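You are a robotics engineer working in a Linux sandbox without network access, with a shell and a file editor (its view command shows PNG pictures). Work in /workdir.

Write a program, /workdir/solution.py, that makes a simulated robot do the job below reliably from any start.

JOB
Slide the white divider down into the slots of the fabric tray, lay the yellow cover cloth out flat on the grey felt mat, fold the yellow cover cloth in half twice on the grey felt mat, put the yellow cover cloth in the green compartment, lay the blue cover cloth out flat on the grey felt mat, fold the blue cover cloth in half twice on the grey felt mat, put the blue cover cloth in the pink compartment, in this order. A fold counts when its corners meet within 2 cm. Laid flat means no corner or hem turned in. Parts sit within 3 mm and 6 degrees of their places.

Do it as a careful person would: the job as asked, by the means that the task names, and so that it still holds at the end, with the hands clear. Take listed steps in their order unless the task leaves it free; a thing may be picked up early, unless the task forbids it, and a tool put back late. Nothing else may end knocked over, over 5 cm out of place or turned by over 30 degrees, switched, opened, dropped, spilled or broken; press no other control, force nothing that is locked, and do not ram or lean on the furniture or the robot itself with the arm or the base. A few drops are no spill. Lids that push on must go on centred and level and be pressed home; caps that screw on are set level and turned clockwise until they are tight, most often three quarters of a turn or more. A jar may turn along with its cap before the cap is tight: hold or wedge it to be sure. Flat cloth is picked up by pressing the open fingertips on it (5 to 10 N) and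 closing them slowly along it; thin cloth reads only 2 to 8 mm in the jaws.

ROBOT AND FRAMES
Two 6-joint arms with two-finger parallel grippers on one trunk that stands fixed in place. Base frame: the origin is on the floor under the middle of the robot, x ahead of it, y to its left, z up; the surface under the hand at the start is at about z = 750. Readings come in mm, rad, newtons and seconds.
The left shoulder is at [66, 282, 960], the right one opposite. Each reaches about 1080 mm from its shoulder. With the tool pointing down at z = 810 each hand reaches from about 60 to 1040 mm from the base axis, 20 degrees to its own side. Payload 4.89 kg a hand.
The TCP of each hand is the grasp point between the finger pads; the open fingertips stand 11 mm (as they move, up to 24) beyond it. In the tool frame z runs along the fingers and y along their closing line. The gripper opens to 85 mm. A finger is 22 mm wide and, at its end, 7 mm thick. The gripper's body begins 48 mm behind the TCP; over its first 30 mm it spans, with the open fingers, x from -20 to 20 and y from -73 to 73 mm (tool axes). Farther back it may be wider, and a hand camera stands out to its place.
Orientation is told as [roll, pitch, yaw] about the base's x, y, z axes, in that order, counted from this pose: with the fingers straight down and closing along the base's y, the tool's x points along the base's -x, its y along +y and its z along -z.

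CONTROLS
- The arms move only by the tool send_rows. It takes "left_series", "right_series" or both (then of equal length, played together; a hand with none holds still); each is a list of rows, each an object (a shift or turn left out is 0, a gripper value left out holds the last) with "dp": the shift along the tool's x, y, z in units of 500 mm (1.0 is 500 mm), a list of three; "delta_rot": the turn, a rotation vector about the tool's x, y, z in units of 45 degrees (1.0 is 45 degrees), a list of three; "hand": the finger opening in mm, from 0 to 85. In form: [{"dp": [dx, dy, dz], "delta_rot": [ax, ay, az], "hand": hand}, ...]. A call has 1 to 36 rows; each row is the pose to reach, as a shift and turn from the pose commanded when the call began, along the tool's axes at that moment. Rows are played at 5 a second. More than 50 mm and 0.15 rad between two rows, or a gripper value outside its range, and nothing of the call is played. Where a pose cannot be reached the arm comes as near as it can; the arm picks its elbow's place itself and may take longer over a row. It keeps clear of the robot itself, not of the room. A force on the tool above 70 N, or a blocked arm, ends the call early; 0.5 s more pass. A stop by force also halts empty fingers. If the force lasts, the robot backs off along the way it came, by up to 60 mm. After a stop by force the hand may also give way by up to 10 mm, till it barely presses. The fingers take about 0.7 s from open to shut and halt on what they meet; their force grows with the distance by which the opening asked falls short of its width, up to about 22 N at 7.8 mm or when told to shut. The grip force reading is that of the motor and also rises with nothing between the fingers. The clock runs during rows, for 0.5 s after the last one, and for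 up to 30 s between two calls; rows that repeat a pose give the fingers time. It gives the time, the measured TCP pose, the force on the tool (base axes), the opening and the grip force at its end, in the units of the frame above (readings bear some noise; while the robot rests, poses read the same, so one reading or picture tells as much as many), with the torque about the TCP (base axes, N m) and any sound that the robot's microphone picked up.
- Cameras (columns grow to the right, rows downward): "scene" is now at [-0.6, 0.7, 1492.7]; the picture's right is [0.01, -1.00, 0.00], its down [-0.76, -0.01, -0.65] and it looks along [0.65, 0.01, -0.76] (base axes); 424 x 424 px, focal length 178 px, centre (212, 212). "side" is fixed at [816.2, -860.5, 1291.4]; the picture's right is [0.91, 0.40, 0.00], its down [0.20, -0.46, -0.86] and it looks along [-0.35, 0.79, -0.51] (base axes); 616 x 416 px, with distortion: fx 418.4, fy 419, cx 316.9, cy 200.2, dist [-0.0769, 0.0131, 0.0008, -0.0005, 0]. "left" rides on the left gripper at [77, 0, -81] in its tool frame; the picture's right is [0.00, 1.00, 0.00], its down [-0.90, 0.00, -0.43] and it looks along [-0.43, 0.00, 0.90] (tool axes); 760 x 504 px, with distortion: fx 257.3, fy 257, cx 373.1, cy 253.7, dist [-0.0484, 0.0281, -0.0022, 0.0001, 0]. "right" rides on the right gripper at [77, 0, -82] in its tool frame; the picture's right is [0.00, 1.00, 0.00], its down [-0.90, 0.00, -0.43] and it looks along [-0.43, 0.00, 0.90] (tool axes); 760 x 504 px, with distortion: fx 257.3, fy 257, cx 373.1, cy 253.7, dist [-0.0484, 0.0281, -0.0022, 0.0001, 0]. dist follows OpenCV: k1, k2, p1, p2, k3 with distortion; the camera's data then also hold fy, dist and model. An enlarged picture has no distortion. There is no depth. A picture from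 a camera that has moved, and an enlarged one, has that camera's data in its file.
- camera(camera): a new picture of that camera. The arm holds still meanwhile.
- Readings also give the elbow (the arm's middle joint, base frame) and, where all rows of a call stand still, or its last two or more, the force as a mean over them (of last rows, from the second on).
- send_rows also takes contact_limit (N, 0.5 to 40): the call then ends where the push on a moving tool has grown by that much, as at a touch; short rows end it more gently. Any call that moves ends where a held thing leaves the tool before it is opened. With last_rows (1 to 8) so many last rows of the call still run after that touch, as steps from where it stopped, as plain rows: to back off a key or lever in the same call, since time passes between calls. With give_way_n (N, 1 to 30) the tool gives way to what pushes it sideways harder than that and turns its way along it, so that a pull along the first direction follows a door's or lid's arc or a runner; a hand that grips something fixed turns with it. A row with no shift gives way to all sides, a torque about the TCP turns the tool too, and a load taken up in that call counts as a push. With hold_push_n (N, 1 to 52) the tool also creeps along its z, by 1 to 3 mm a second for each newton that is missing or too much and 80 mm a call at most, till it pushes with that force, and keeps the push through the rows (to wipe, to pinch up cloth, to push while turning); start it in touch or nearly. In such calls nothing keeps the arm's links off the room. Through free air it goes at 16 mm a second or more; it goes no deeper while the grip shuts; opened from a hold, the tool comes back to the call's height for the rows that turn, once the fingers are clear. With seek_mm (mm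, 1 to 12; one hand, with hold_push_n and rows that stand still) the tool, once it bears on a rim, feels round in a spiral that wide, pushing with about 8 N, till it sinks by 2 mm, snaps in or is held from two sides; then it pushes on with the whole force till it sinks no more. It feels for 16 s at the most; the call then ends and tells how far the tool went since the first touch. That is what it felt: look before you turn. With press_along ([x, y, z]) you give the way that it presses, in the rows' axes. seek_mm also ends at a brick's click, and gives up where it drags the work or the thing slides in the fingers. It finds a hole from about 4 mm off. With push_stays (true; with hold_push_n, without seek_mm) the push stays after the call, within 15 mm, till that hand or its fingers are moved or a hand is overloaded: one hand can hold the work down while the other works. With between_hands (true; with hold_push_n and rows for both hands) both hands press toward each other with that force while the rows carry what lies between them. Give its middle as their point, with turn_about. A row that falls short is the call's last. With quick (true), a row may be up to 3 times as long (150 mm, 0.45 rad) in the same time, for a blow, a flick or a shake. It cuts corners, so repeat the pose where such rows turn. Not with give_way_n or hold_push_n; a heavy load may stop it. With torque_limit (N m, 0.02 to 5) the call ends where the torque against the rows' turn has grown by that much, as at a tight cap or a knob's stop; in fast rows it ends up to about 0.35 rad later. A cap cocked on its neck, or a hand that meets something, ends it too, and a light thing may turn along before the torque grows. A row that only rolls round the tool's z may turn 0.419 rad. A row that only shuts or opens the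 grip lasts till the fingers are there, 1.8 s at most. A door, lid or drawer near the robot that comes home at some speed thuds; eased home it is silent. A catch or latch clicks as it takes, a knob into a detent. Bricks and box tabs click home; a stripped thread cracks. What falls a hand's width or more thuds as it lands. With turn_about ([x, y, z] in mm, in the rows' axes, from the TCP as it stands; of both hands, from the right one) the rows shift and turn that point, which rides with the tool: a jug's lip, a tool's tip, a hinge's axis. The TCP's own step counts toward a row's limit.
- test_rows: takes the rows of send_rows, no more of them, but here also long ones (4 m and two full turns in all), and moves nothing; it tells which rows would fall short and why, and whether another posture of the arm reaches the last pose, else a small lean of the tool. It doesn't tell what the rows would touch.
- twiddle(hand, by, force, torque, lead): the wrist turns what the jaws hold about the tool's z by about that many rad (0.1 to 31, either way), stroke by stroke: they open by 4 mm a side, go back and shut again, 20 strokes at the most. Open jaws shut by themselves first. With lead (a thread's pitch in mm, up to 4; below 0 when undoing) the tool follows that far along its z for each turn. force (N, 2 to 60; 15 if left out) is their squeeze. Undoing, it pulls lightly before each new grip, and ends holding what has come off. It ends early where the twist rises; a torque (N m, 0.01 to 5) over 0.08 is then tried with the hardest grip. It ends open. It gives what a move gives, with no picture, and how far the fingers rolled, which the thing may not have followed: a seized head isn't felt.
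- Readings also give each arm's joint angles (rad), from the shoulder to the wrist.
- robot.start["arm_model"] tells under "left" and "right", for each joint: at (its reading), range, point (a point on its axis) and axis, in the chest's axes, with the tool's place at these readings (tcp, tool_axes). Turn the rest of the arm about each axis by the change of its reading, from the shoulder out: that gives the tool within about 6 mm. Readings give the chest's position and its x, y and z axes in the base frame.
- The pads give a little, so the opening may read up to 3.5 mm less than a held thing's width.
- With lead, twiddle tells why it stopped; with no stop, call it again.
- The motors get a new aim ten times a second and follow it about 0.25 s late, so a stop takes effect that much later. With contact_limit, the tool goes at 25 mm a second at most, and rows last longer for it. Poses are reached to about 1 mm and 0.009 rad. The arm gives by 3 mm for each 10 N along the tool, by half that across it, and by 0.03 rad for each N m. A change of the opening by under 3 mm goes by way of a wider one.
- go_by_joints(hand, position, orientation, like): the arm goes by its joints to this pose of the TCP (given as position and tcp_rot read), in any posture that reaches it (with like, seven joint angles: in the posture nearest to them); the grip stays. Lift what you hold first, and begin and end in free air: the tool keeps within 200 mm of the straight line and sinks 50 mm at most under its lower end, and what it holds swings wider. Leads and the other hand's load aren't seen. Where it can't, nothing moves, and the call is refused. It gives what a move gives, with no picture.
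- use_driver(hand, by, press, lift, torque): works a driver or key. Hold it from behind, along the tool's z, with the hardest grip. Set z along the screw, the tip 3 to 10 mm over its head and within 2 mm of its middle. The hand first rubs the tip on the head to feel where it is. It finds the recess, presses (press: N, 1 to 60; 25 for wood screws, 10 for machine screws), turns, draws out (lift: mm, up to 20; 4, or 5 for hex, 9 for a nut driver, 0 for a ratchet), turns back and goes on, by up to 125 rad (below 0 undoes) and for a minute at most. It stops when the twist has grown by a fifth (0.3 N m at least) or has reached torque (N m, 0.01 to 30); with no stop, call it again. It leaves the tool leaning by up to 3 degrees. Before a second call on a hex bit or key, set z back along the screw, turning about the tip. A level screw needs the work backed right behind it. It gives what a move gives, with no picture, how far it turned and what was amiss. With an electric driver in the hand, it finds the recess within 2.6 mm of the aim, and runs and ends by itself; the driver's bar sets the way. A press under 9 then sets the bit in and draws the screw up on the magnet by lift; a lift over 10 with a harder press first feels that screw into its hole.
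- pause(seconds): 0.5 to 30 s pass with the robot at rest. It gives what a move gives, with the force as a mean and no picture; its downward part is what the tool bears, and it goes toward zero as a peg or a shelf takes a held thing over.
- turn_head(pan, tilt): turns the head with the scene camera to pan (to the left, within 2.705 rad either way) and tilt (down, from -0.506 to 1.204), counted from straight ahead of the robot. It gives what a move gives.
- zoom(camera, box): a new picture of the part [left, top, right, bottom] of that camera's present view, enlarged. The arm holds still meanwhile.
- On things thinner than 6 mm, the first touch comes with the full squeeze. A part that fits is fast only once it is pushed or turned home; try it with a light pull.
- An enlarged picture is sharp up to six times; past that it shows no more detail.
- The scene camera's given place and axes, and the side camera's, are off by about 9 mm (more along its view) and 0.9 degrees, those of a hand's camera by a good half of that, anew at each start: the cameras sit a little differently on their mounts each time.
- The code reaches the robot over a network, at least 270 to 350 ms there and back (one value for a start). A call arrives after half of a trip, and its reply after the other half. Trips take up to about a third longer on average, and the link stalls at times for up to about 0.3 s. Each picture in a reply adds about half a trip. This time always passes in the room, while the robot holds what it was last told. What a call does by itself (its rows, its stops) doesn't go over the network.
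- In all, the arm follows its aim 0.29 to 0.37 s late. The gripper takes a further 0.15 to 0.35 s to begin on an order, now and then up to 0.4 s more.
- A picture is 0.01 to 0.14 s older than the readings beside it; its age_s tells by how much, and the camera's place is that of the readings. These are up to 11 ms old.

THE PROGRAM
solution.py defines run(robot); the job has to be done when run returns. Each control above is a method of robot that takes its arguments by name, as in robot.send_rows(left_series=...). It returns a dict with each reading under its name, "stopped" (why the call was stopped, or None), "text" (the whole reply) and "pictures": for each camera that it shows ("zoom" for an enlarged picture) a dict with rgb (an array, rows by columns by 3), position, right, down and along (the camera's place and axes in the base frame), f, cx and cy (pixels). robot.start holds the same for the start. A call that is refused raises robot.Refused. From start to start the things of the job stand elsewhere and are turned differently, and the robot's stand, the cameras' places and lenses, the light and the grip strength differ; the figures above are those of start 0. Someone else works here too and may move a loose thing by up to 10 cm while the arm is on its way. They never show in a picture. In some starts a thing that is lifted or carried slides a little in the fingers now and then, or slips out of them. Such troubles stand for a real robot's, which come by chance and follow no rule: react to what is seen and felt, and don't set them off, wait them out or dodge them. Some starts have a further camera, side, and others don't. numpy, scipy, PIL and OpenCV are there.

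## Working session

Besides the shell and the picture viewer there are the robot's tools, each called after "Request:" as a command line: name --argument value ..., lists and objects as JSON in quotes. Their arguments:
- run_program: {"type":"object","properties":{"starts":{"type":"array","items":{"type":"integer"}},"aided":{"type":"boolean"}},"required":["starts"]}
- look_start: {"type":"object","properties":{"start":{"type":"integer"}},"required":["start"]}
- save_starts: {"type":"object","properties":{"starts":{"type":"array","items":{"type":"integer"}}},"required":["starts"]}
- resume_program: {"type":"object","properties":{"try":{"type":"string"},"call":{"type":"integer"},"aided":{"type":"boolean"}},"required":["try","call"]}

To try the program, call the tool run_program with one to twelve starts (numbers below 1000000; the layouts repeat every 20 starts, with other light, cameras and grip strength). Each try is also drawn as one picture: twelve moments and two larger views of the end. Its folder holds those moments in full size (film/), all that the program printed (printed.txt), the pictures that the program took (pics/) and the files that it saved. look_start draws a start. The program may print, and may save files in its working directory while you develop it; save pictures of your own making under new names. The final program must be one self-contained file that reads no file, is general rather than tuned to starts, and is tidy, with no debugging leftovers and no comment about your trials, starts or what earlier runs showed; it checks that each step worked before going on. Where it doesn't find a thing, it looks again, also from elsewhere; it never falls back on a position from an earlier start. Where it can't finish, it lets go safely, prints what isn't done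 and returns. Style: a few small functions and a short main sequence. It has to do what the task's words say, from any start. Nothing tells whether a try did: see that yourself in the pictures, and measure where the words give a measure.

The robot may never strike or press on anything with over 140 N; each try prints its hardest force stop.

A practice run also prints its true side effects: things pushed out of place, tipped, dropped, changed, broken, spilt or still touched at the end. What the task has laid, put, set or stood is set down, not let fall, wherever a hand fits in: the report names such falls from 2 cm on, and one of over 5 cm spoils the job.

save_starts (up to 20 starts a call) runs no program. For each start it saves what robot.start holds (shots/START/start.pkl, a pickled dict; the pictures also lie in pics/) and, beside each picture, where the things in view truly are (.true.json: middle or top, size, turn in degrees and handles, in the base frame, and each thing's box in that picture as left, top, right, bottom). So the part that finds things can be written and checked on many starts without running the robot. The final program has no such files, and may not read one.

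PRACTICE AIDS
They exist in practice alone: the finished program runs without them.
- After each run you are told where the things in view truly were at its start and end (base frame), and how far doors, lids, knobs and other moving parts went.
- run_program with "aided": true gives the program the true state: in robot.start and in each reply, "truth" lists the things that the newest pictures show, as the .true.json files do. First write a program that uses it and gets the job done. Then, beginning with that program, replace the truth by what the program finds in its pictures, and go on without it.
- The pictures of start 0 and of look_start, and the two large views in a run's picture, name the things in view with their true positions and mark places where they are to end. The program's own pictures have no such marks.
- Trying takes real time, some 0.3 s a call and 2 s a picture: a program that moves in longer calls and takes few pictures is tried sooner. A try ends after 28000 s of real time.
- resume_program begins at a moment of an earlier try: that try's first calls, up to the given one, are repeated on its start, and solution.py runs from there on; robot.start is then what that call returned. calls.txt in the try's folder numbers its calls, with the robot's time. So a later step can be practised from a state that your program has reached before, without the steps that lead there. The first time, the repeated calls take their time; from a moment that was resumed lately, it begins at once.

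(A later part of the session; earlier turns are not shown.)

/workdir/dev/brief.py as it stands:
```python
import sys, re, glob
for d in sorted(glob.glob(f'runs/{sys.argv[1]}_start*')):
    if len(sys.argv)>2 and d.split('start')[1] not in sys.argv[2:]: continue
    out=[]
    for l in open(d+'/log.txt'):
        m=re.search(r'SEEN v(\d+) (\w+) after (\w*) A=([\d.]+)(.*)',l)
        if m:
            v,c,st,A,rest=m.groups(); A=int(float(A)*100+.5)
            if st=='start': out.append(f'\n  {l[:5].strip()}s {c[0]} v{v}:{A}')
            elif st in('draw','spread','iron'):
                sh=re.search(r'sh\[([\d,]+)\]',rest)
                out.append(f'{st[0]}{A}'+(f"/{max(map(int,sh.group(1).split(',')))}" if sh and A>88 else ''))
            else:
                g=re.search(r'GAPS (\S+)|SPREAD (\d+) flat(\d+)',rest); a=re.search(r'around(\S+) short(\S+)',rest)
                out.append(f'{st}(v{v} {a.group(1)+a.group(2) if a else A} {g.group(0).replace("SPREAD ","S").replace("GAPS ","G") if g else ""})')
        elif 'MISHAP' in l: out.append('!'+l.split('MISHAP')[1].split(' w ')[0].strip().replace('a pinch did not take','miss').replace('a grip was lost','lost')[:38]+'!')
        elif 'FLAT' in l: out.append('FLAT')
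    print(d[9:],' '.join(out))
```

```bash
cd /workdir; python3 dev/brief.py 125 | cut -c1-260
```

```text
start33 
  93s b v1:33 d43 s35 d30 d30 d34 !spread lost! s35 s55 s83 s98/3 s99/7 i101/11 i101/10 i101/10 i101/11 !spread miss! s90/12
start36 
  238s y v3:26 d40 s55 s72 s91/6 i99/2 FLAT fold1(v9 [283,141][2,1,1,1] G[6,11]) fold2(v10 [149,141][4,6,5,2] S111 flat111) stow(v11 [142,135][7,1,3,5] S103 flat102)
start40 
  107s y v1:26 d51 s57 s80 s95/4 i100/1 FLAT fold1(v7 [283,143][3,3,2,1] G[6,9]) fold2(v8 [150,141][5,5,2,2] S12 flat11) stow(v9 [141,134][2,2,1,2] S11 flat9)
start42 
  98s y v1:26 d37 s26 !draw lost! d35 d31 s66 s73 s79 s93/13 i99/5 FLAT fold1(v11 [283,142][2,4,2,1] G[5,20]) fold2(v12 [145,144][3,3,2,2] S152 flat152) stow(v13 [142,136][4,1,3,3] S142 flat142)
start45 
  196s b v1:33 d45 s75 s82 s93/7 i99/3 FLAT fold1(v7 [278,143][4,5,1,1] G[4,11]) fold2(v8 [145,141][3,2,1,4] S16 flat16) stow(v9 [141,131][1,2,3,1] S29 flat17)
start46 !take_from_stand lost! 
  145s y v1:26 d44 s52 s79 s97/4 i100/3 FLAT fold1(v7 [282,142][2,3,3,1] G[5,8]) fold2(v8 [147,144][3,4,1,5] S13 flat11) stow(v9 [139,134][1,3,0,1] S13 flat4)
start47 
  103s b v1:33 d46 s66 s88 i90/2 s88 i89/3 s88 i89/5 s86 i89/6 s86 i90/3 s87
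start48 
start49 
  143s b v1:32 d43 s73 s69 s73 s86 i88 s82 s99/12 i100/12 i100/12 i100/11 i100/11 s88
start50 
  99s y v1:26 d37 s40 d37 s83 s86 i89/3 s87 i89/11 s88 i89/12 s86 i89/11 s87 i89/13
start51 
  100s b v1:32 d37 s56 s88 i89/7 s99/3 i99/4 FLAT fold1(v8 [279,142][2,3,10,1] G[6,7]) fold2(v9 [145,141][3,1,4,7] S20 flat14) stow(v10 [145,132][0,2,6,1] S14 flat7)
start52 
  142s y v1:26 d40 s60 s83 s94/4 i98/5 i100/2 FLAT fold1(v8 [281,143][3,4,2,2] G[6,9]) fold2(v9 [145,142][3,4,1,2] S9 flat6) stow(v10 [142,137][1,17,2,3] S23 flat13)
```

```bash
cd /workdir; cat src/10_base.py src/20_vision.py
```

```text
"""Fit the divider, then flatten, fold and stow the two cover cloths (mm, degrees, newtons)."""
import itertools
import re
from collections import namedtuple
from contextlib import suppress

import cv2
import numpy as np
from scipy.ndimage import binary_fill_holes, binary_opening, gaussian_filter1d, minimum_filter1d
from scipy.optimize import least_squares
from scipy.spatial.transform import Rotation

HANDS = ("left", "right")
OUTWARD = {"left": 1.0, "right": -1.0}
FINGERS_DOWN = np.diag([-1.0, 1.0, -1.0])
CAMERA_IN_TOOL = np.array([77.0, 0.0, -82.0])
CAMERA_PITCH = 25.5
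YAW_LIMIT = 140.0
UP = np.array([0.0, 0.0, 1.0])
TIME_LIMIT = 1800.0


class Failed(Exception):
    """A step of the job could not be completed."""


class Mishap(Exception):
    """A move was blocked or a grip did not hold; what was being done has to be begun again."""


# ---------------------------------------------------------------- geometry

def xyz(xy, z):
    return np.array([xy[0], xy[1], z], float)


def unit(v):
    return np.asarray(v, float) / np.linalg.norm(v)


def distance(a, b):
    return np.linalg.norm(np.subtract(a, b), axis=-1)


def heading(degrees):
    return np.array([np.cos(np.radians(degrees)), np.sin(np.radians(degrees))])


def bearing(v):
    return np.degrees(np.arctan2(v[1], v[0]))


def across(v):
    return np.array([-v[1], v[0]])


def wrap(angle, period=360.0, around=0.0):
    return (angle - around + period / 2) % period - period / 2 + around


def aim(yaw=0.0, pitch=0.0):
    """Tool angles; the fingers close along the bearing yaw + 90, the camera stands toward yaw + 180."""
    return np.array([0.0, pitch, yaw])


def tool_axes(angles):
    return Rotation.from_euler("xyz", angles, degrees=True).as_matrix() @ FINGERS_DOWN


class Pose(namedtuple("Pose", "pos angles grip", defaults=(None, None, None))):
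    """A place of the TCP, tool angles and finger opening; what is None stays as it is."""

    def shifted(self, by):
        return self._replace(pos=self.pos + by)


def tip_reach(opening):
    """How far the fingertips stand beyond the TCP."""
    return float(np.interp(opening, [0, 10, 25, 40, 60, 85], [24.2, 24.4, 23.8, 22.4, 18.7, 10.7]))


def tips_at(xy, z, angles, opening=0.0):
    """The pose that brings the middle of the fingertips to a point."""
    return Pose(xyz(xy, z) - tip_reach(opening) * tool_axes(angles)[:, 2], angles, opening)


def fingertips(pose):
    return pose.pos + tip_reach(pose.grip) * tool_axes(pose.angles)[:, 2]


def raised(poses, by):
    return {hand: pose.shifted(by * UP) for hand, pose in poses.items()}


def parked(hand):
    return Pose(np.array([580.0, OUTWARD[hand] * 340, 1020.0]), aim())


def hand_for(xy):
    return "left" if xy[1] > 0 else "right"


def other(hand):
    return HANDS[hand == "left"]


def eased(rows):
    """Shares of a move after each row, starting and ending slowly; no step exceeds 1 / rows."""
    ramp = int(min(3, rows / 2))
    count = max(1, int(np.ceil(rows)) + ramp)
    steps = np.minimum(np.minimum(np.arange(1, count + 1), np.arange(count, 0, -1)), ramp + 1)
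    return np.cumsum(steps) / steps.sum()


def through(knots, rows):
    """The values for each row of an eased move that passes through the knots."""
    return np.transpose([np.interp(eased(rows), np.linspace(0, 1, len(knots)), column)
                         for column in np.transpose(knots)])


# ---------------------------------------------------------------- arms

class Arms:
    """Moves the hands to poses in the base frame and keeps the newest readings."""

    def __init__(self, robot):
        self.robot = robot
        self.readings = robot.start
        self.commanded = {hand: self.pose(hand) for hand in HANDS}

    def pose(self, hand):
        return Pose(np.array(self.readings[hand + "_position"], float), np.degrees(self.readings[hand + "_tcp_rot"]))

    def opening(self, hand):
        return self.readings[hand + "_grip_width"]

    def holds(self, hand):
        return 0.5 < self.opening(hand) < 16

    def in_time(self):
        return self.readings["time"] < TIME_LIMIT

    def row(self, hand, pose):
        now = self.commanded[hand]
        axes = tool_axes(now.angles)
        turn = Rotation.from_matrix(axes.T @ tool_axes(pose.angles)).as_rotvec()
        row = {"dp": (axes.T @ (pose.pos - now.pos) / 500).tolist(), "delta_rot": (turn / (np.pi / 4)).tolist()}
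        return row if pose.grip is None else {**row, "hand": float(pose.grip)}

    def send(self, paths, options):
        """One call of rows; gives the reason if it ended early or far from its goal."""
        series = {hand + "_series": [self.row(hand, pose) for pose in path] for hand, path in paths.items()}
        try:
            self.readings = self.robot.send_rows(**series, **options)
        except self.robot.Refused as refusal:
            raise Mishap(str(refusal)) from refusal
        stop = self.readings["stopped"]
        for hand, path in paths.items():
            reached = self.pose(hand)
            gap = max(distance(reached.pos, path[-1].pos), 2 * distance(reached.angles, path[-1].angles))
            if gap > 15 and "out of reach" in self.readings["text"]:
                stop = stop or "a pose was out of reach"
            self.commanded[hand] = reached if stop or gap > 4 or "hold_push_n" in options else path[-1]
        return stop

    def play(self, paths, **options):
        """Plays one pose a row for each hand; tells if what the fingers felt ended it early."""
        length = max(len(path) for path in paths.values())
        paths = {hand: path + path[-1:] * (length - len(path)) for hand, path in paths.items()}
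        carrying = [hand for hand, path in paths.items() if self.holds(hand) and not any(pose.grip for pose in path)]
        for first in range(0, length, 36):
            stop = self.send({hand: path[first:first + 36] for hand, path in paths.items()}, options)
            if not all(map(self.holds, carrying)):
                raise Mishap("a grip was lost")
            if stop and "left the tool" in stop and "hold_push_n" not in options:
                row = re.search(r"row (\d+)", stop)
                return self.play_on(paths, min(first + (int(row.group(1)) if row else 36), length - 1), options)
            if stop and ("left the tool" in stop or "contact_limit" in options):
                return True
            if stop:
                raise Mishap(stop)
        return False

    def play_on(self, paths, row, options):
        """Leads from where the hands are into the paths at that row, and plays the rest."""
        lead = self.plan({hand: path[row] for hand, path in paths.items()})
        return self.play({hand: lead[hand] + path[row + 1:] for hand, path in paths.items()}, **options)

    def can_reach(self, *stages):
        series = {hand + "_series": [self.row(hand, stage[hand]) for stage in stages] for hand in stages[0]}
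        return "fall short" not in self.robot.test_rows(**series)["text"]

    def plan(self, *stages, speed=200.0):
        """Eased straight moves; a stage gives each moving hand its next pose."""
        now = {hand: self.commanded[hand] for stage in stages for hand in stage}
        paths = {hand: [] for hand in now}
        for stage in stages:
            goals = {hand: stage.get(hand, Pose()) for hand in now}
            shifts = {h: 0 * UP if g.pos is None else g.pos - now[h].pos for h, g in goals.items()}
            turns = {h: 0 * UP if g.angles is None else g.angles - now[h].angles for h, g in goals.items()}
            rows = max(max(np.linalg.norm(shifts[h]) / (speed / 5), np.linalg.norm(turns[h]) / 8) for h in now)
            for hand, (pos, angles, _) in now.items():
                paths[hand] += [Pose(pos + t * shifts[hand], angles + t * turns[hand], goals[hand].grip)
                                for t in eased(rows)]
            now = {hand: path[-1] for hand, path in paths.items()}
        return paths

    def move(self, *stages, speed=200.0, rest=0, **options):
        paths = self.plan(*stages, speed=speed)
        return self.play({hand: path + path[-1:] * rest for hand, path in paths.items()}, **options)

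    def follow(self, rows, **options):
        """Plays rows that each give the moving hands their poses, and dwells on the last."""
        return self.play({hand: [row[hand] for row in rows + rows[-1:]] for hand in rows[0]}, **options)

    def move_exactly(self, poses, within=0.8):
        """Moves there and takes out what the readings show to be left over."""
        for _ in range(4):
            self.move(poses, speed=150)
            reached = {hand: self.pose(hand) for hand in poses}
            if all(distance(reached[hand].pos, pose.pos) < within
                   and distance(reached[hand].angles, pose.angles) < within for hand, pose in poses.items()):
                return
            self.commanded.update(reached)

    def lower(self, hand, by, force=5.0):
        """Lowers a hand until it, or what it holds, touches something; tells if it did."""
        return self.move({hand: Pose(self.commanded[hand].pos - by * UP)}, speed=25, contact_limit=force)

    def let_go(self, hands, opening=30.0, back=30.0):
        """Opens the fingers, draws them back that far and takes them up as far as the arms reach."""
        self.move({hand: Pose(grip=opening) for hand in hands}, rest=3)
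        clear = {hand: Pose(self.commanded[hand].pos - back * tool_axes(self.commanded[hand].angles)[:, 2])
                 for hand in hands}
        with suppress(Mishap):
            self.move(clear, raised(clear, 80 - back), speed=120)

    def park(self):
        self.move({hand: parked(hand) for hand in HANDS})


# ---------------------------------------------------------------- cameras

class View:
    """A picture with its camera; mount holds the camera's shift and turn from its reported place."""

    def __init__(self, picture, mount=np.zeros(6), gains=np.ones(3)):
        self.rgb, self.gains = np.asarray(picture["rgb"]), np.float32(gains)
        axes = np.array([picture["right"], picture["down"], picture["along"]], float)
        self.pos = np.asarray(picture["position"], float) + axes.T @ mount[:3]
        self.axes = Rotation.from_rotvec(mount[3:]).as_matrix() @ axes
        self.focal = np.array([picture["f"], picture.get("fy", picture["f"])])
        self.centre = np.array([picture["cx"], picture["cy"]]) - 0.5
        self.dist = np.asarray(picture.get("dist", np.zeros(5)), float)

    def pixels(self, points):
        local = (np.asarray(points, float) - self.pos) @ self.axes.T
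        depth = np.maximum(local[..., 2], 1e-3)
        x, y = np.clip(local[..., 0] / depth, -3, 3), np.clip(local[..., 1] / depth, -3, 3)
        k1, k2, p1, p2, k3 = self.dist
        r2 = x * x + y * y
        radial = 1 + r2 * (k1 + r2 * (k2 + r2 * k3))
        bent = np.stack([x * radial + 2 * p1 * x * y + p2 * (r2 + 2 * x * x),
                         y * radial + 2 * p2 * x * y + p1 * (r2 + 2 * y * y)], -1)
        return bent * self.focal + self.centre

    def on_plane(self, pixels, z):
        bent = (np.asarray(pixels, float).reshape(-1, 1, 2) - self.centre) / self.focal
        straight = cv2.undistortPoints(bent, np.eye(3), self.dist).reshape(-1, 2)
        rays = np.c_[straight, np.ones(len(straight))] @ self.axes
        return self.pos[:2] + rays[:, :2] * ((z - self.pos[2]) / rays[:, 2:])

    def shows(self, places, z):
        at = self.pixels(np.c_[places, np.full(len(places), z)])
        return bool(np.all((at > 4) & (at < np.array(self.rgb.shape[1::-1]) - 5)))

    def colours(self, points):
        """The colours seen at a grid of points; black where they lie outside the picture."""
        at = self.pixels(points).astype(np.float32)
        return cv2.remap(self.rgb.astype(np.float32), at[..., 0], at[..., 1], cv2.INTER_LINEAR) * self.gains


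def camera_over(xy, z, yaw=0.0, tilt=0.0, grip=None):
    """The tool pose whose camera, at height z over xy, looks down, tilted by that much."""
    angles = aim(yaw, CAMERA_PITCH + tilt)
    return Pose(xyz(xy, z) - tool_axes(angles) @ CAMERA_IN_TOOL, angles, grip)


Colour = namedtuple("Colour", "hue spread palest deepest")


class Plan:
    """A picture resampled onto the level plane z, in hue (degrees), saturation and brightness."""

    def __init__(self, view, box, step=1.0):
        self.box, self.step = box, step
        rows, columns = (np.arange(-side / 2, side / 2 + step / 2, step) for side in box.size)
        self.grid = box.point(np.stack(np.meshgrid(rows, columns, indexing="ij"), -1))
        self.rgb = view.colours(np.dstack([self.grid, np.full(self.grid.shape[:2], box.z)]))
        self.hue, self.sat, self.val = cv2.split(cv2.cvtColor(self.rgb / 255, cv2.COLOR_RGB2HSV))

    def mask(self, colour):
        palest = colour.palest * np.interp(self.val, [0.85, 0.95], [1, 0.6])
        return ((np.abs(wrap(self.hue - colour.hue)) < colour.spread) & (self.val > 0.06)
                & (self.sat > palest) & (self.sat < colour.deepest))

    def outlines(self, mask, closing=0.0, opening=0.0, nested=False):
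        """The outlines of a mask's patches in the base frame, anticlockwise, the largest first."""
        mask = mask.astype(np.uint8)
        for operation, size in ((cv2.MORPH_CLOSE, closing), (cv2.MORPH_OPEN, opening)):
            cells = int(size / self.step) | 1
            mask = cv2.morphologyEx(mask, operation, cv2.getStructuringElement(cv2.MORPH_ELLIPSE, (cells, cells)))
        contours, _ = cv2.findContours(mask, cv2.RETR_LIST if nested else cv2.RETR_EXTERNAL, cv2.CHAIN_APPROX_NONE)
        found = [self.grid[contour[:, 0, 1], contour[:, 0, 0]] for contour in contours if len(contour) > 20]
        return sorted((o if area(o) > 0 else o[::-1] for o in found), key=area, reverse=True)


class Box(namedtuple("Box", "centre size yaw z")):
    """A level rectangle; its first side lies along the bearing yaw."""

    @classmethod
    def around(cls, points, z):
        centre, size, yaw = cv2.minAreaRect(np.asarray(points, np.float32))
        if size[0] < size[1]:
            size, yaw = size[::-1], yaw + 90
        return cls(np.array(centre), np.array(size), wrap(yaw, 180), z)

    @property
    def axes(self):
        return np.array([heading(self.yaw), heading(self.yaw + 90)])

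    @property
    def corners(self):
        return self.point(np.array([[1, 1], [-1, 1], [-1, -1], [1, -1]]) * self.size / 2)

    def point(self, local):
        return self.centre + np.asarray(local, float) @ self.axes

    def local(self, points):
        return (np.asarray(points, float) - self.centre) @ self.axes.T

    def outside(self, points):
        """How far points lie outside the nearest side (negative inside)."""
        return np.max(np.abs(self.local(points)) - np.asarray(self.size) / 2, axis=-1)

    def sized(self, *size):
        return self._replace(size=np.array(size, float))

    def facing(self, yaw):
        """The same rectangle, with that side first which lies nearest to the bearing."""
        quarters = round((yaw - self.yaw) / 90)
        return self._replace(yaw=self.yaw + 90 * quarters, size=np.roll(self.size, quarters))


def square(centre, side, z):
    return Box(np.asarray(centre, float), np.array([side, side], float), 0.0, z)


TABLE = Box(np.array([650.0, 0.0]), np.array([800.0, 1400.0]), 0.0, 750.0)
MAT_SIZE = np.array([380.0, 380.0])


def area(outline):
    x, y = np.transpose(outline)
    return (x @ np.roll(y, -1) - y @ np.roll(x, -1)) / 2


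def best_box(plan, masks, size, closing=0.0, tolerance=0.15):
    """The rectangle round the patch that is most like one of that size, or None."""
    best, least = None, tolerance
    for mask in masks:
        for outline in plan.outlines(mask, closing, opening=6)[:6]:
            box = Box.around(outline, plan.box.z)
            misfit = max(np.abs(box.size / size - 1).max(), 0.5 * abs(area(outline) / np.prod(size) - 1))
            if misfit < least:
                best, least = outline, misfit
    return None if best is None else fit_box(best, plan.box.z)


def fit_box(outline, z):
    """The rectangle along which most of the outline runs."""
    def misfit(p):
        return Box(p[:2], p[2:4], p[4], z).outside(outline[::3])
    box = Box.around(outline, z)
    p = least_squares(misfit, np.r_[box.centre, box.size, box.yaw], loss="cauchy", f_scale=2.0).x
    return Box(p[:2], p[2:4], p[4], z)


def steps_along(view, starts, outward, z, reach, shade):
    """Where shade(colours) rises most steeply on lines through starts; also by how much."""
    offsets = np.arange(-reach, reach + 0.1, 0.25)
    lines = starts[:, None] + offsets[:, None] * outward
    colours = view.colours(np.dstack([lines, np.full(lines.shape[:2], z)]))
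    slope = gaussian_filter1d(shade(colours), 4.0, axis=1, order=1, mode="nearest")
    peak = np.maximum(slope - 0.6 * slope.max(1, keepdims=True), 0)
    peak *= np.abs(offsets - offsets[slope.argmax(1)][:, None]) < 3
    seen = (colours.sum(2).min(1) > 0) & (peak.sum(1) > 0)
    found = starts + (peak @ offsets / np.maximum(peak.sum(1), 1e-9))[:, None] * outward
    return found[seen], slope.max(1)[seen]


# ---------------------------------------------------------------- the mat and the cameras' mounts

def find_mat(view):
    plan = Plan(view, TABLE, step=4.0)
    smooth = cv2.GaussianBlur(plan.val, (0, 0), 1.0)
    masks = ((smooth < level) & (smooth > 0.4 * level) & (plan.sat < 0.3) for level in np.arange(0.2, 0.8, 0.04))
    mat = best_box(plan, masks, MAT_SIZE)
    return mat and mat.facing(0)


def first_change(rgb):
    smooth = gaussian_filter1d(rgb, 4.0, axis=1)
    change = np.abs(smooth / (smooth[:, :16].mean(1, keepdims=True) + 1) - 1).max(2)
    return np.maximum.accumulate(np.clip(change, 0.12, 0.4), axis=1)


def brightening(rgb):
    return rgb.min(2) / (rgb.min(2)[:, :8].mean(1, keepdims=True) + 1)


def mat_edge_pixels(view, mat, reach, shade):
    pixels = []
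    for side in range(4):
        outward = heading(mat.yaw + 90 * side)
        starts = mat.centre + outward * mat.size[side % 2] / 2 + np.outer(np.linspace(-170, 170, 35), across(outward))
        points, rise = steps_along(view, starts, outward, mat.z, reach, shade)
        pixels += list(view.pixels(np.c_[points, np.full(len(points), mat.z)])[rise > 0.012])
    return np.reshape(pixels, (-1, 2))


def fit_mount(pictures, mat):
    """The camera's mount and the mat's place that make the mat's edges agree in all pictures."""
    def unpack(p):
        return p[:6], Box(p[6:8], MAT_SIZE, p[8], p[9])

    def misfit(p, edges):
        mount, box = unpack(p)
        gaps = [box.outside(View(picture, mount).on_plane(pixels, box.z))
                for picture, pixels in zip(pictures, edges) if len(pixels)]
        priors = np.r_[mount[:3] / 30, mount[3:] / 0.06, (box.z - TABLE.z) / 30]
        return np.concatenate(gaps + [np.repeat(priors, 12) / 3])

    p = np.r_[np.zeros(6), mat.centre, mat.yaw, mat.z]
    for reach, shade, scale in ((45, first_change, 8.0), (16, first_change, 3.0),
                                (10, brightening, 1.0), (4, brightening, 0.4)):
        mount, mat = unpack(p)
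        edges = [mat_edge_pixels(View(picture, mount), mat, reach, shade) for picture in pictures]
        p = least_squares(misfit, p, args=(edges,), loss="cauchy", f_scale=scale, x_scale="jac").x
    return unpack(p)


def grey_gains(view, mat):
    """The factors on red, green and blue that make the felt look grey."""
    grey = np.median(Plan(view, mat.sized(300, 300), step=4.0).rgb.reshape(-1, 3), axis=0)
    return grey.mean() / grey


def find_brink(view, mat):
    """The x of the table's near edge, the first change in the picture on the way from the mat to the robot."""
    starts = mat.point(np.c_[np.full(21, -mat.size[0] / 2 - 66), np.linspace(-170, 170, 21)])
    points, _ = steps_along(view, starts, -mat.axes[0], TABLE.z, 60, first_change)
    if len(points) < 5:
        raise Failed("the table's edge was not found")
    return np.median(points[:, 0])


class Eyes:
    """The hands' cameras, with their mounts and colour casts measured on the grey mat."""

    def __init__(self, arms):
        self.arms, self.robot = arms, arms.robot
        self.mounts = {hand: np.zeros(6) for hand in HANDS}
        self.gains = {hand: np.ones(3) for hand in HANDS}
        self.mat = (find_mat(View(self.robot.start["pictures"]["scene"]))
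                    or self.search(find_mat, "grey mat", TABLE.centre))
        self.brink = np.mean([find_brink(self.calibrate(hand), self.mat) for hand in HANDS])

    def bring(self, hand, pose):
        """Takes a hand's camera to a pose, by way of the parking places if the straight way is barred."""
        for _ in range(2):
            try:
                self.arms.move({hand: pose, other(hand): parked(other(hand))}, rest=2)
                return
            except Mishap:
                self.arms.park()

    def calibrate(self, hand):
        """Measures that hand's camera and the mat from five sides; gives the last view, from above."""
        side, pictures = OUTWARD[hand], []
        for yaw, tilt, z in ((-80 * side, -20, 1040), (0, -25, 1020), (0, -10, 1100),
                             (80 * side, 15, 1040), (90 * side, -16, 1160)):
            xy = self.mat.centre + heading(yaw) * (np.tan(np.radians(tilt)) * (z - TABLE.z) + 30)
            self.bring(hand, camera_over(xy, z, yaw, tilt, grip=0))
            pictures.append(self.robot.camera(camera=hand)["pictures"][hand])
        self.mounts[hand], self.mat = fit_mount(pictures, self.mat)
        view = View(pictures[-1], self.mounts[hand])
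        self.gains[hand] = grey_gains(view, self.mat)
        return view

    def zoom(self, camera, box):
        picture = self.robot.zoom(camera=camera, box=box)["pictures"]["zoom"]
        return View(picture, self.mounts[camera], self.gains[camera])

    def wide(self, camera):
        return View(self.robot.camera(camera=camera)["pictures"][camera], self.mounts[camera], self.gains[camera])

    def look(self, xy, half=230.0):
        """An enlarged picture from straight above xy that shows that far to each side."""
        hand = hand_for(np.subtract(xy, [0, 40]))
        height = float(np.clip(1.95 * half, 220, 450))
        self.bring(hand, camera_over(xy, TABLE.z + height, 90 * OUTWARD[hand], -16, grip=85))
        return self.zoom(hand, [150, 15, 596, 305])

    def sightings(self, finder, near):
        """What the finder makes of wide pictures of the table, from the nearest place first and then from others."""
        for y in 2 * sorted((-470, -300, 0, 300, 470), key=lambda y: abs(y - near[1])):
            xy = TABLE.centre + [0, y]
            hand = hand_for(xy)
            self.bring(hand, camera_over(xy, 1150, 90 * OUTWARD[hand], -10, grip=85))
            found = finder(self.wide(hand))
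            if found is not None:
                yield found

    def search(self, finder, name, near):
        for found in self.sightings(finder, near):
            return found
        raise Failed(f"the {name} was not found")

    def measure(self, name, roughly, finely, half, near, known=None):
        """A thing's box as seen from straight above; it is searched for whenever it is not where expected."""
        for guess in itertools.chain([known] if known else [], self.sightings(roughly, near)):
            for wider in (0, 0, 30):
                found = finely(self.look(guess.centre, half + wider), guess.centre)
                if found and distance(found.centre, guess.centre) < 18:
                    return found
                guess = found or guess
        raise Failed(f"the {name} was not found")
```

```bash
cd /workdir; cat src/40_cloth.py
```

```text
# ---------------------------------------------------------------- seeing a cloth

CLOTH_COLOURS = {"yellow": Colour(55, 18, 0.41, 1.01), "blue": Colour(217, 25, 0.26, 1.01)}
CLOTH_SIDE = 277.0
TUCKED = 7.0
Corner = namedtuple("Corner", "tip inward angle bend index")


def cloth_in(view, colour, region, step=1.0):
    """The outline of the largest patch of that colour and of a cloth's size, a point each millimetre."""
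    plan = Plan(view, region, step)
    found = [ring for ring in plan.outlines(plan.mask(CLOTH_COLOURS[colour]), closing=9, opening=3)
             if 9000 < area(ring) and Box.around(ring, 0).size[0] < 1.6 * CLOTH_SIDE]
    if not found:
        return None
    ring = gaussian_filter1d(found[0], 1.0, axis=0, mode="wrap")
    ring = np.vstack([ring, ring[:1]])
    run = np.r_[0, np.cumsum(distance(ring[1:], ring[:-1]))]
    return np.transpose([np.interp(np.arange(0, run[-1]), run, ring[:, k]) for k in (0, 1)])


def find_cloth(eyes, colour, near=None, z=None):
    """The cloth's whole outline, seen from straight above."""
    z = z or eyes.mat.z + 2
    for _ in range(4):
        if near is None:
            near = eyes.search(lambda view: cloth_in(view, colour, TABLE.sized(560, 1080), 3.0),
                               f"{colour} cloth", eyes.mat.point([0, 300])).mean(0)
        view = eyes.look(near)
        outline = cloth_in(view, colour, square(near, 640, z))
        if outline is not None and view.shows(outline, z):
            return outline
        near = None if outline is None else Box.around(outline, z).centre
    raise Failed(f"the {colour} cloth could not be seen whole")


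def side_from(outline, index, way):
    """Direction of the outline as it leaves a point, and how far it strays from a line."""
    points = outline[(index + way * np.arange(5, 36)) % len(outline)]
    centred = points - points.mean(0)
    direction = np.linalg.svd(centred)[2][0]
    direction *= np.sign(direction @ (points[-1] - points[0]))
    return direction, np.std(centred @ across(direction))


def corners_of(outline):
    """The outline's outward corners."""
    ahead, behind = np.roll(outline, -14, 0) - outline, np.roll(outline, 14, 0) - outline
    angles = (bearing(behind.T) - bearing(ahead.T)) % 360
    corners = []
    for index in np.flatnonzero((angles < 145) & (angles == minimum_filter1d(angles, 25, mode="wrap"))):
        (first, bend_a), (second, bend_b) = (side_from(outline, index, way) for way in (1, -1))
        angle = (bearing(second) - bearing(first)) % 360
        if angle < 150:
            inward = heading(bearing(first) + angle / 2)
            corners.append(Corner(outline[index] - inward, inward, angle, max(bend_a, bend_b), index))
    return corners


def trueness(corner):
    """Near 1 for what looks like one of the cloth's own corners lying free."""
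    width = 22 if corner.angle > 88 else 60
    return np.exp(-((corner.angle - 88) / width) ** 2 - (corner.bend / 3.0) ** 2)


def meeting_point(first, second):
    """Where the straight lines through two sets of points meet."""
    normals = [np.linalg.svd(points - points.mean(0), full_matrices=False)[2][1] for points in (first, second)]
    return np.linalg.solve(normals, [normal @ points.mean(0) for normal, points in zip(normals, (first, second))])


def quad_of(outline):
    """The four places where a spread cloth's edges would meet if its corners lay flat, anticlockwise."""
    count = len(outline)
    tips = [distance(outline, corner).argmin() for corner in Box.around(outline, 0).corners]
    return np.array([meeting_point(*(outline[(tip + way * np.arange(45, 150)) % count] for way in (1, -1)))
                     for tip in tips])


def shortfalls(outline, corners):
    """How far the outline stays from each of these corners."""
    return distance(corners[:, None], outline).min(1)


def openness(outline):
    return area(outline) / CLOTH_SIDE ** 2


def lies_flat(outline, mat):
    """Whether the outline is the cloth's full square, with all four corners out, wholly on the mat."""
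    if not 0.97 < openness(outline) < 1.06 or mat.outside(outline).max() > -3:
        return False
    quad = quad_of(outline)
    return distance(quad, np.roll(quad, 1, 0)).min() > CLOTH_SIDE - 7 and shortfalls(outline, quad).max() < TUCKED


# ---------------------------------------------------------------- pinching

CORNER_PINCHES = ((16.0, 60.0), (21.0, 62.0), (26.0, 60.0))
TOP_LAYER_PINCH = (42.0, 36.0)
THICK_GRIP = 3.6
RELEASE_HEIGHT = 25.0
HAND_PARTS = np.array([[0, 0, 52], [0, 45, 28], [0, -45, 28], [88, 0, 32], [-45, 0, 25]], float)


def level_of(xy, mat, tray):
    """The height of a cloth that lies at this place."""
    return FLOOR_Z + 12 if tray.outside(xy) < 0 else mat.z + 2 if mat.outside(xy) < 0 else TABLE.z + 1


def clear_of_walls(pose, tray):
    return (tray.outside(footprint(pose)).min() > 12
            or any(floor_of(tray, name).outside(footprint(pose)).max() < -10 for name in FLOOR_PLACES))


def hands_clear(poses):
    """Whether two upright hands in these poses, with their cameras, keep apart."""
    left, right = (pose.pos[:2] + HAND_PARTS[:, :2] @ tool_axes(pose.angles)[:2, :2].T for pose in poses.values())
    return (distance(left[:, None], right) - HAND_PARTS[:, 2:] - HAND_PARTS[:, 2]).min() > 10


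def corner_pose(corner, mat, tray, near_yaw, pinch_size):
    """Open fingers to both sides of the corner, set deeper if the mat's edge would lie between them."""
    depth, opening = pinch_size
    angles = aim(wrap(bearing(corner.inward), 180, near_yaw))
    poses = [tips_at(xy, level_of(xy, mat, tray) + 2, angles, width)
             for deeper, width in ((0, opening), (6, 0.75 * opening), (14, 0.7 * opening), (22, 0.7 * opening))
             for xy in [corner.tip + (depth + deeper) * corner.inward]]
    return next((pose for pose in poses if abs(np.sign(mat.outside(footprint(pose))).sum()) == 4), poses[0])


def gather(arms, poses, final=0.0):
    """Presses the open fingertips on the cloth at these poses and shuts them slowly."""
    arms.move(raised(poses, 80))
    arms.move_exactly(raised(poses, 25), 1.5)
    arms.move(poses, speed=100)
    down = -tool_axes(next(iter(poses.values())).angles)[2]
    for _ in range(3):
        widest = max(arms.opening(hand) for hand in poses)
        shares = [1, 1, 1, *np.arange(widest - 10, 19, -10) / widest, 0, 0]
        rows = {hand: [arms.commanded[hand]._replace(grip=np.clip(share * arms.opening(hand), final, 85))
                       for share in shares] for hand in poses}
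        if not arms.play(rows, hold_push_n=7.5, press_along=down.tolist()):
            return


def pinch(arms, poses, lift=45.0):
    """Pinches the cloth up at these poses and lifts it a little."""
    gather(arms, poses)
    arms.move({hand: pose.shifted(lift * UP)._replace(grip=0) for hand, pose in poses.items()}, speed=100, rest=2)
    if not all(map(arms.holds, poses)):
        raise Mishap("a pinch did not take")


def draw_out(arms, mat, hand, turn=0.0):
    """Lets the cloth hang from one hand and trails it across the mat; gives the place where it was let go."""
    way = unit([1.0, -OUTWARD[hand]])
    now = arms.commanded[hand]
    angles = aim(np.clip(now.angles[2] + turn, -YAW_LIMIT, YAW_LIMIT))
    end = tips_at(mat.centre + 170 * way, mat.z + RELEASE_HEIGHT, angles)
    top = end.shifted(xyz(-385 * way, 365))
    arms.move({hand: Pose(xyz(now.pos + 0.2 * (top.pos - now.pos), max(now.pos[2], mat.z + 220)))},
              {hand: top, other(hand): parked(other(hand))}, rest=4)
    arms.move({hand: end}, speed=120, rest=1)
    arms.let_go([hand])
    return end.pos[:2]


def set_down(arms, mat):
    """Lays down whatever cloth the hands still hold and takes them clear."""
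    holding = [hand for hand in HANDS if arms.holds(hand)]
    height = max((arms.pose(hand).pos[2] - tip_reach(0) - mat.z for hand in holding), default=0)
    kept = holding[:1] if height > 70 else []
    if 25 < height <= 70:
        arms.move(raised({hand: arms.commanded[hand] for hand in holding}, 25 - height), speed=100)
    arms.let_go([hand for hand in HANDS if hand not in kept])
    for hand in kept:
        arms.move({other(hand): parked(other(hand))})
        draw_out(arms, mat, hand)
    arms.park()


# ---------------------------------------------------------------- laying a cloth flat

BEFORE_TABLE = 50.0
Grip = namedtuple("Grip", "place doubtful")


def draw(arms, mat, tray, corners, pinch_size):
    """Draws the cloth out by the first corner within reach."""
    for corner in corners:
        for hand in (hand_for(corner.tip), other(hand_for(corner.tip))):
            turn = wrap(-45 * OUTWARD[hand] - bearing(-corner.inward))
            start = {hand: corner_pose(corner, mat, tray, np.clip(-turn / 2, -45, 45), pinch_size)}
            if clear_of_walls(start[hand], tray) and arms.can_reach(raised(start, 100), start):
                pinch(arms, start)
                doubtful = arms.opening(hand) > THICK_GRIP or pinch_size == TOP_LAYER_PINCH
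                return [Grip(draw_out(arms, mat, hand, turn), doubtful)]
    raise Failed("no corner of the cloth is within reach")


def abreast(mat, x, gap, height, angles):
    return {hand: tips_at((x, mat.centre[1] + OUTWARD[hand] * gap / 2), mat.z + height, angles[hand]) for hand in HANDS}


def swing(starts, ends, steps=4):
    """Stages on which the hands rise and circle each other at a steady distance."""
    (middle, line), (goal, _) = (((poses["left"].pos + poses["right"].pos) / 2, poses["left"].pos - poses["right"].pos)
                                 for poses in (starts, ends))
    turn, gap = wrap(90 - bearing(line)), np.linalg.norm(line[:2]) - 8
    return [{hand: Pose(xyz(middle[:2] + t * (goal - middle)[:2]
                            + OUTWARD[hand] * gap / 2 * heading(bearing(line) + t * turn),
                            middle[2] + np.sqrt(t) * (goal - middle)[2]), starts[hand].angles + aim(t * turn), 0)
             for hand in HANDS} for t in np.linspace(0, 1, steps + 1)[1:]]


def plan_spread(arms, eyes, tray, left, right, pinch_size):
    """How the hands can take these corners: their poses and their way up to before the table; or None."""
    turn = wrap(90 - bearing(left.tip - right.tip))
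    starts = {hand: corner_pose(corner, eyes.mat, tray, -turn / 2, pinch_size)
              for hand, corner in zip(HANDS, (left, right))}
    tops = abreast(eyes.mat, eyes.brink - BEFORE_TABLE, 0, CLOTH_SIDE + 20, {hand: aim() for hand in HANDS})
    rise = swing(starts, tops, 2 if abs(turn) < 25 else 4)
    if (abs(turn) < 105 and hands_clear(starts) and all(clear_of_walls(pose, tray) for pose in starts.values())
            and arms.can_reach(raised(starts, 80), starts, *rise)):
        return starts, rise
    return None


def stretch(arms):
    """Parts the hands until the cloth between them is nearly taut; gives their distance."""
    start = dict(arms.commanded)
    steps = np.arange(2.5, max(340 - distance(start["left"].pos, start["right"].pos), 10) / 2, 2.5)
    arms.play({hand: [start[hand].shifted([0, OUTWARD[hand] * step, 0]) for step in steps] for hand in HANDS},
              contact_limit=1.5)
    return distance(arms.commanded["left"].pos, arms.commanded["right"].pos)


def spread(arms, eyes, starts, rise):
    """Hangs the cloth by two corners before the table and draws it over the table's edge onto the mat."""
    pinch(arms, starts)
    thick = {hand: arms.opening(hand) > THICK_GRIP for hand in HANDS}
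    arms.move(*rise, rest=3)
    gap, angles = stretch(arms) - 6, {hand: pose.angles for hand, pose in rise[-1].items()}
    places = np.linspace(eyes.brink - BEFORE_TABLE, eyes.mat.centre[0] + CLOTH_SIDE / 2 - 10, 4)
    knots = np.c_[places, [110, 100, 72, RELEASE_HEIGHT]]
    arms.move(abreast(eyes.mat, places[0], gap, knots[0, 1], angles))
    arms.follow([abreast(eyes.mat, x, gap, height, angles) for x, height in through(knots, np.ptp(places) / 20)])
    grips = [Grip(arms.commanded[hand].pos[:2], thick[hand] or not 230 < gap < 290) for hand in HANDS]
    arms.let_go(HANDS)
    return grips


def edge_odds(outline, a, b):
    """The log odds that the outline from corner a on to corner b is one of the cloth's own edges."""
    span, length = distance(a.tip, b.tip), (b.index - a.index) % len(outline)
    if not 150 < span < 1.1 * CLOTH_SIDE or length > len(outline) / 2:
        return -np.inf
    aside = np.roll(outline, -a.index, 0)[12:length - 12] @ across(unit(b.tip - a.tip))
    run = np.linspace(-1, 1, len(aside))
    roughness = np.std(aside - np.polyval(np.polyfit(run, aside, 2), run))
    return (2.8 * np.exp(-((length - CLOTH_SIDE) / 45) ** 2) + 2.0 * np.exp(-roughness / 1.5)
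            - 0.5 * max(span - CLOTH_SIDE - 3, 0) + np.sort([trueness(a), trueness(b)]) @ [0.8, 2.0] - 5)


def pairs_to_take(outline, corners, grips, chance):
    """Pairs of corners for the left and the right hand, the most promising first.

    The table's edge opens what is tucked under, so a tuck that has come over it unopened is turned over.
    """
    quad = quad_of(outline) if openness(outline) > 0.84 else None
    turn_over = quad is not None and quad[shortfalls(outline, quad).argmax(), 0] < quad[:, 0].mean()
    ranked = []
    for a, b in itertools.permutations(corners, 2):
        again = [grip.doubtful for grip in grips if distance([a.tip, b.tip], grip.place).min() < 50]
        odds = edge_odds(outline, a, b) - 0.5 * sum(again) - 1.5 * (len(again) > 1) + 0.4 * chance.random()
        ranked += [(odds, b, a), (odds + (0.8 if turn_over else -0.3), a, b)]
    return [pair for odds, *pair in sorted(ranked, key=lambda entry: -entry[0]) if odds > -4]


def unfold(arms, eyes, tray, outline, grips, chance, pinch_size, afresh):
    """Spreads the cloth by two corners if it can, else draws it out by one; gives where it was let go."""
    corners, middle = corners_of(outline), outline.mean(0)
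    arms.park()
    if not afresh and openness(outline) > 0.3:
        for pair in pairs_to_take(outline, corners, grips, chance):
            plan = plan_spread(arms, eyes, tray, *pair, pinch_size)
            if plan:
                return spread(arms, eyes, *plan)
    corners.sort(key=lambda corner: 0.7 * any(grip.doubtful and distance(corner.tip, grip.place) < 50 for grip in grips)
                 - trueness(corner) - 0.1 * chance.random())
    anywhere = [Corner(middle - pinch_size[0] * heading(yaw), heading(yaw), 180, 0, 0) for yaw in (0, 90)]
    return draw(arms, eyes.mat, tray, corners + anywhere, pinch_size)


def squared(quad, mat):
    """The corners of the fully spread cloth, on the mat, that lie nearest to these."""
    spokes = (quad - quad.mean(0)) @ [1, 1j]
    yaw = np.degrees(np.angle(spokes @ (-1j) ** np.arange(4)))
    corners = mat.local(quad.mean(0) + (CLOTH_SIDE + 3) / np.sqrt(2) * heading(yaw + 90 * np.arange(4)).T)
    room = mat.size / 2 - 12
    return mat.point(corners - np.maximum(corners.max(0) - room, 0) - np.minimum(corners.min(0) + room, 0))


def rub(arms, starts, ends):
    """Presses the shut fingertips on the cloth and drags it from the starts to the ends."""
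    length = max(distance(starts[hand].pos, ends[hand].pos) for hand in starts)
    arms.play({hand: [pose.shifted(share * (ends[hand].pos - pose.pos)) for share in (0, 0, 0, *eased(length / 6), 1)]
               for hand, pose in starts.items()}, hold_push_n=3.5)


def smooth(arms, mat, outline):
    """Presses the corners down, two at a time, and strokes them outward."""
    quad = quad_of(outline)
    tips, goals = outline[distance(quad[:, None], outline).argmin(1)], squared(quad, mat)
    ways = [unit(quad.mean(0) - corner) for corner in quad]
    for pair in np.argsort(quad[:, 0]).reshape(2, 2):
        starts, ends = ({hand: tips_at(places[i] + 11 * ways[i], mat.z + 4, aim(wrap(bearing(ways[i]), 180)))
                         for hand, i in zip(HANDS, pair[np.argsort(-quad[pair, 1])])} for places in (tips, goals))
        arms.move(raised(starts, 50))
        arms.move(starts, speed=70)
        rub(arms, starts, ends)
        arms.move(raised(arms.commanded, 55))


def worth_smoothing(outline, mat, done):
    """Whether strokes may flatten the cloth after so many rounds of them; they do not open what is tucked under."""
    if openness(outline) < (0.95 if done else 0.84) or mat.outside(outline).max() > 8 or done > 3:
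        return False
    quad = quad_of(outline)
    settled = quad if done else quad[np.argsort(quad[:, 0])[:2]]
    return shortfalls(outline, settled).max() < 2 * TUCKED - 1


def stalled(history):
    """Whether the last turns have not opened the cloth further; the more open it is, the more turns it gets."""
    turns = 1 if history[-1] < 0.45 else 3 if history[-1] < 0.6 else 4
    return history[-1] < 0.8 and len(history) > turns and max(history[-turns:]) < max(history[:-turns]) + 0.08


def lay_flat(arms, eyes, tray, colour, near, folded):
    """Works on the cloth until it is seen to lie flat on the mat; gives its outline."""
    mat, chance = eyes.mat, np.random.default_rng(int(arms.readings["time"]))
    grips, history, smoothed, misses = [], [], 0, 0
    while arms.in_time():
        outline = find_cloth(eyes, colour, near)
        share, near = openness(outline), outline.mean(0)
        if smoothed and lies_flat(outline, mat):
            return outline
        try:
            if worth_smoothing(outline, mat, smoothed):
                smoothed += 1
                smooth(arms, mat, outline)
                continue
            afresh, smoothed = stalled(history + [share]) or mat.outside(near) > 0, 0
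            top_only = share < 0.6 and (folded or afresh and bool(history) and chance.random() < 0.5)
            grips = unfold(arms, eyes, tray, outline, grips, chance,
                           TOP_LAYER_PINCH if top_only else CORNER_PINCHES[misses % 3], afresh or top_only)
            history = [] if afresh else history + [share]
            near, folded, misses = mat.centre, False, max(misses - 1, 0)
        except Mishap:
            set_down(arms, mat)
            misses += 1
    raise Failed(f"the time ran out before the {colour} cloth was put away")
```

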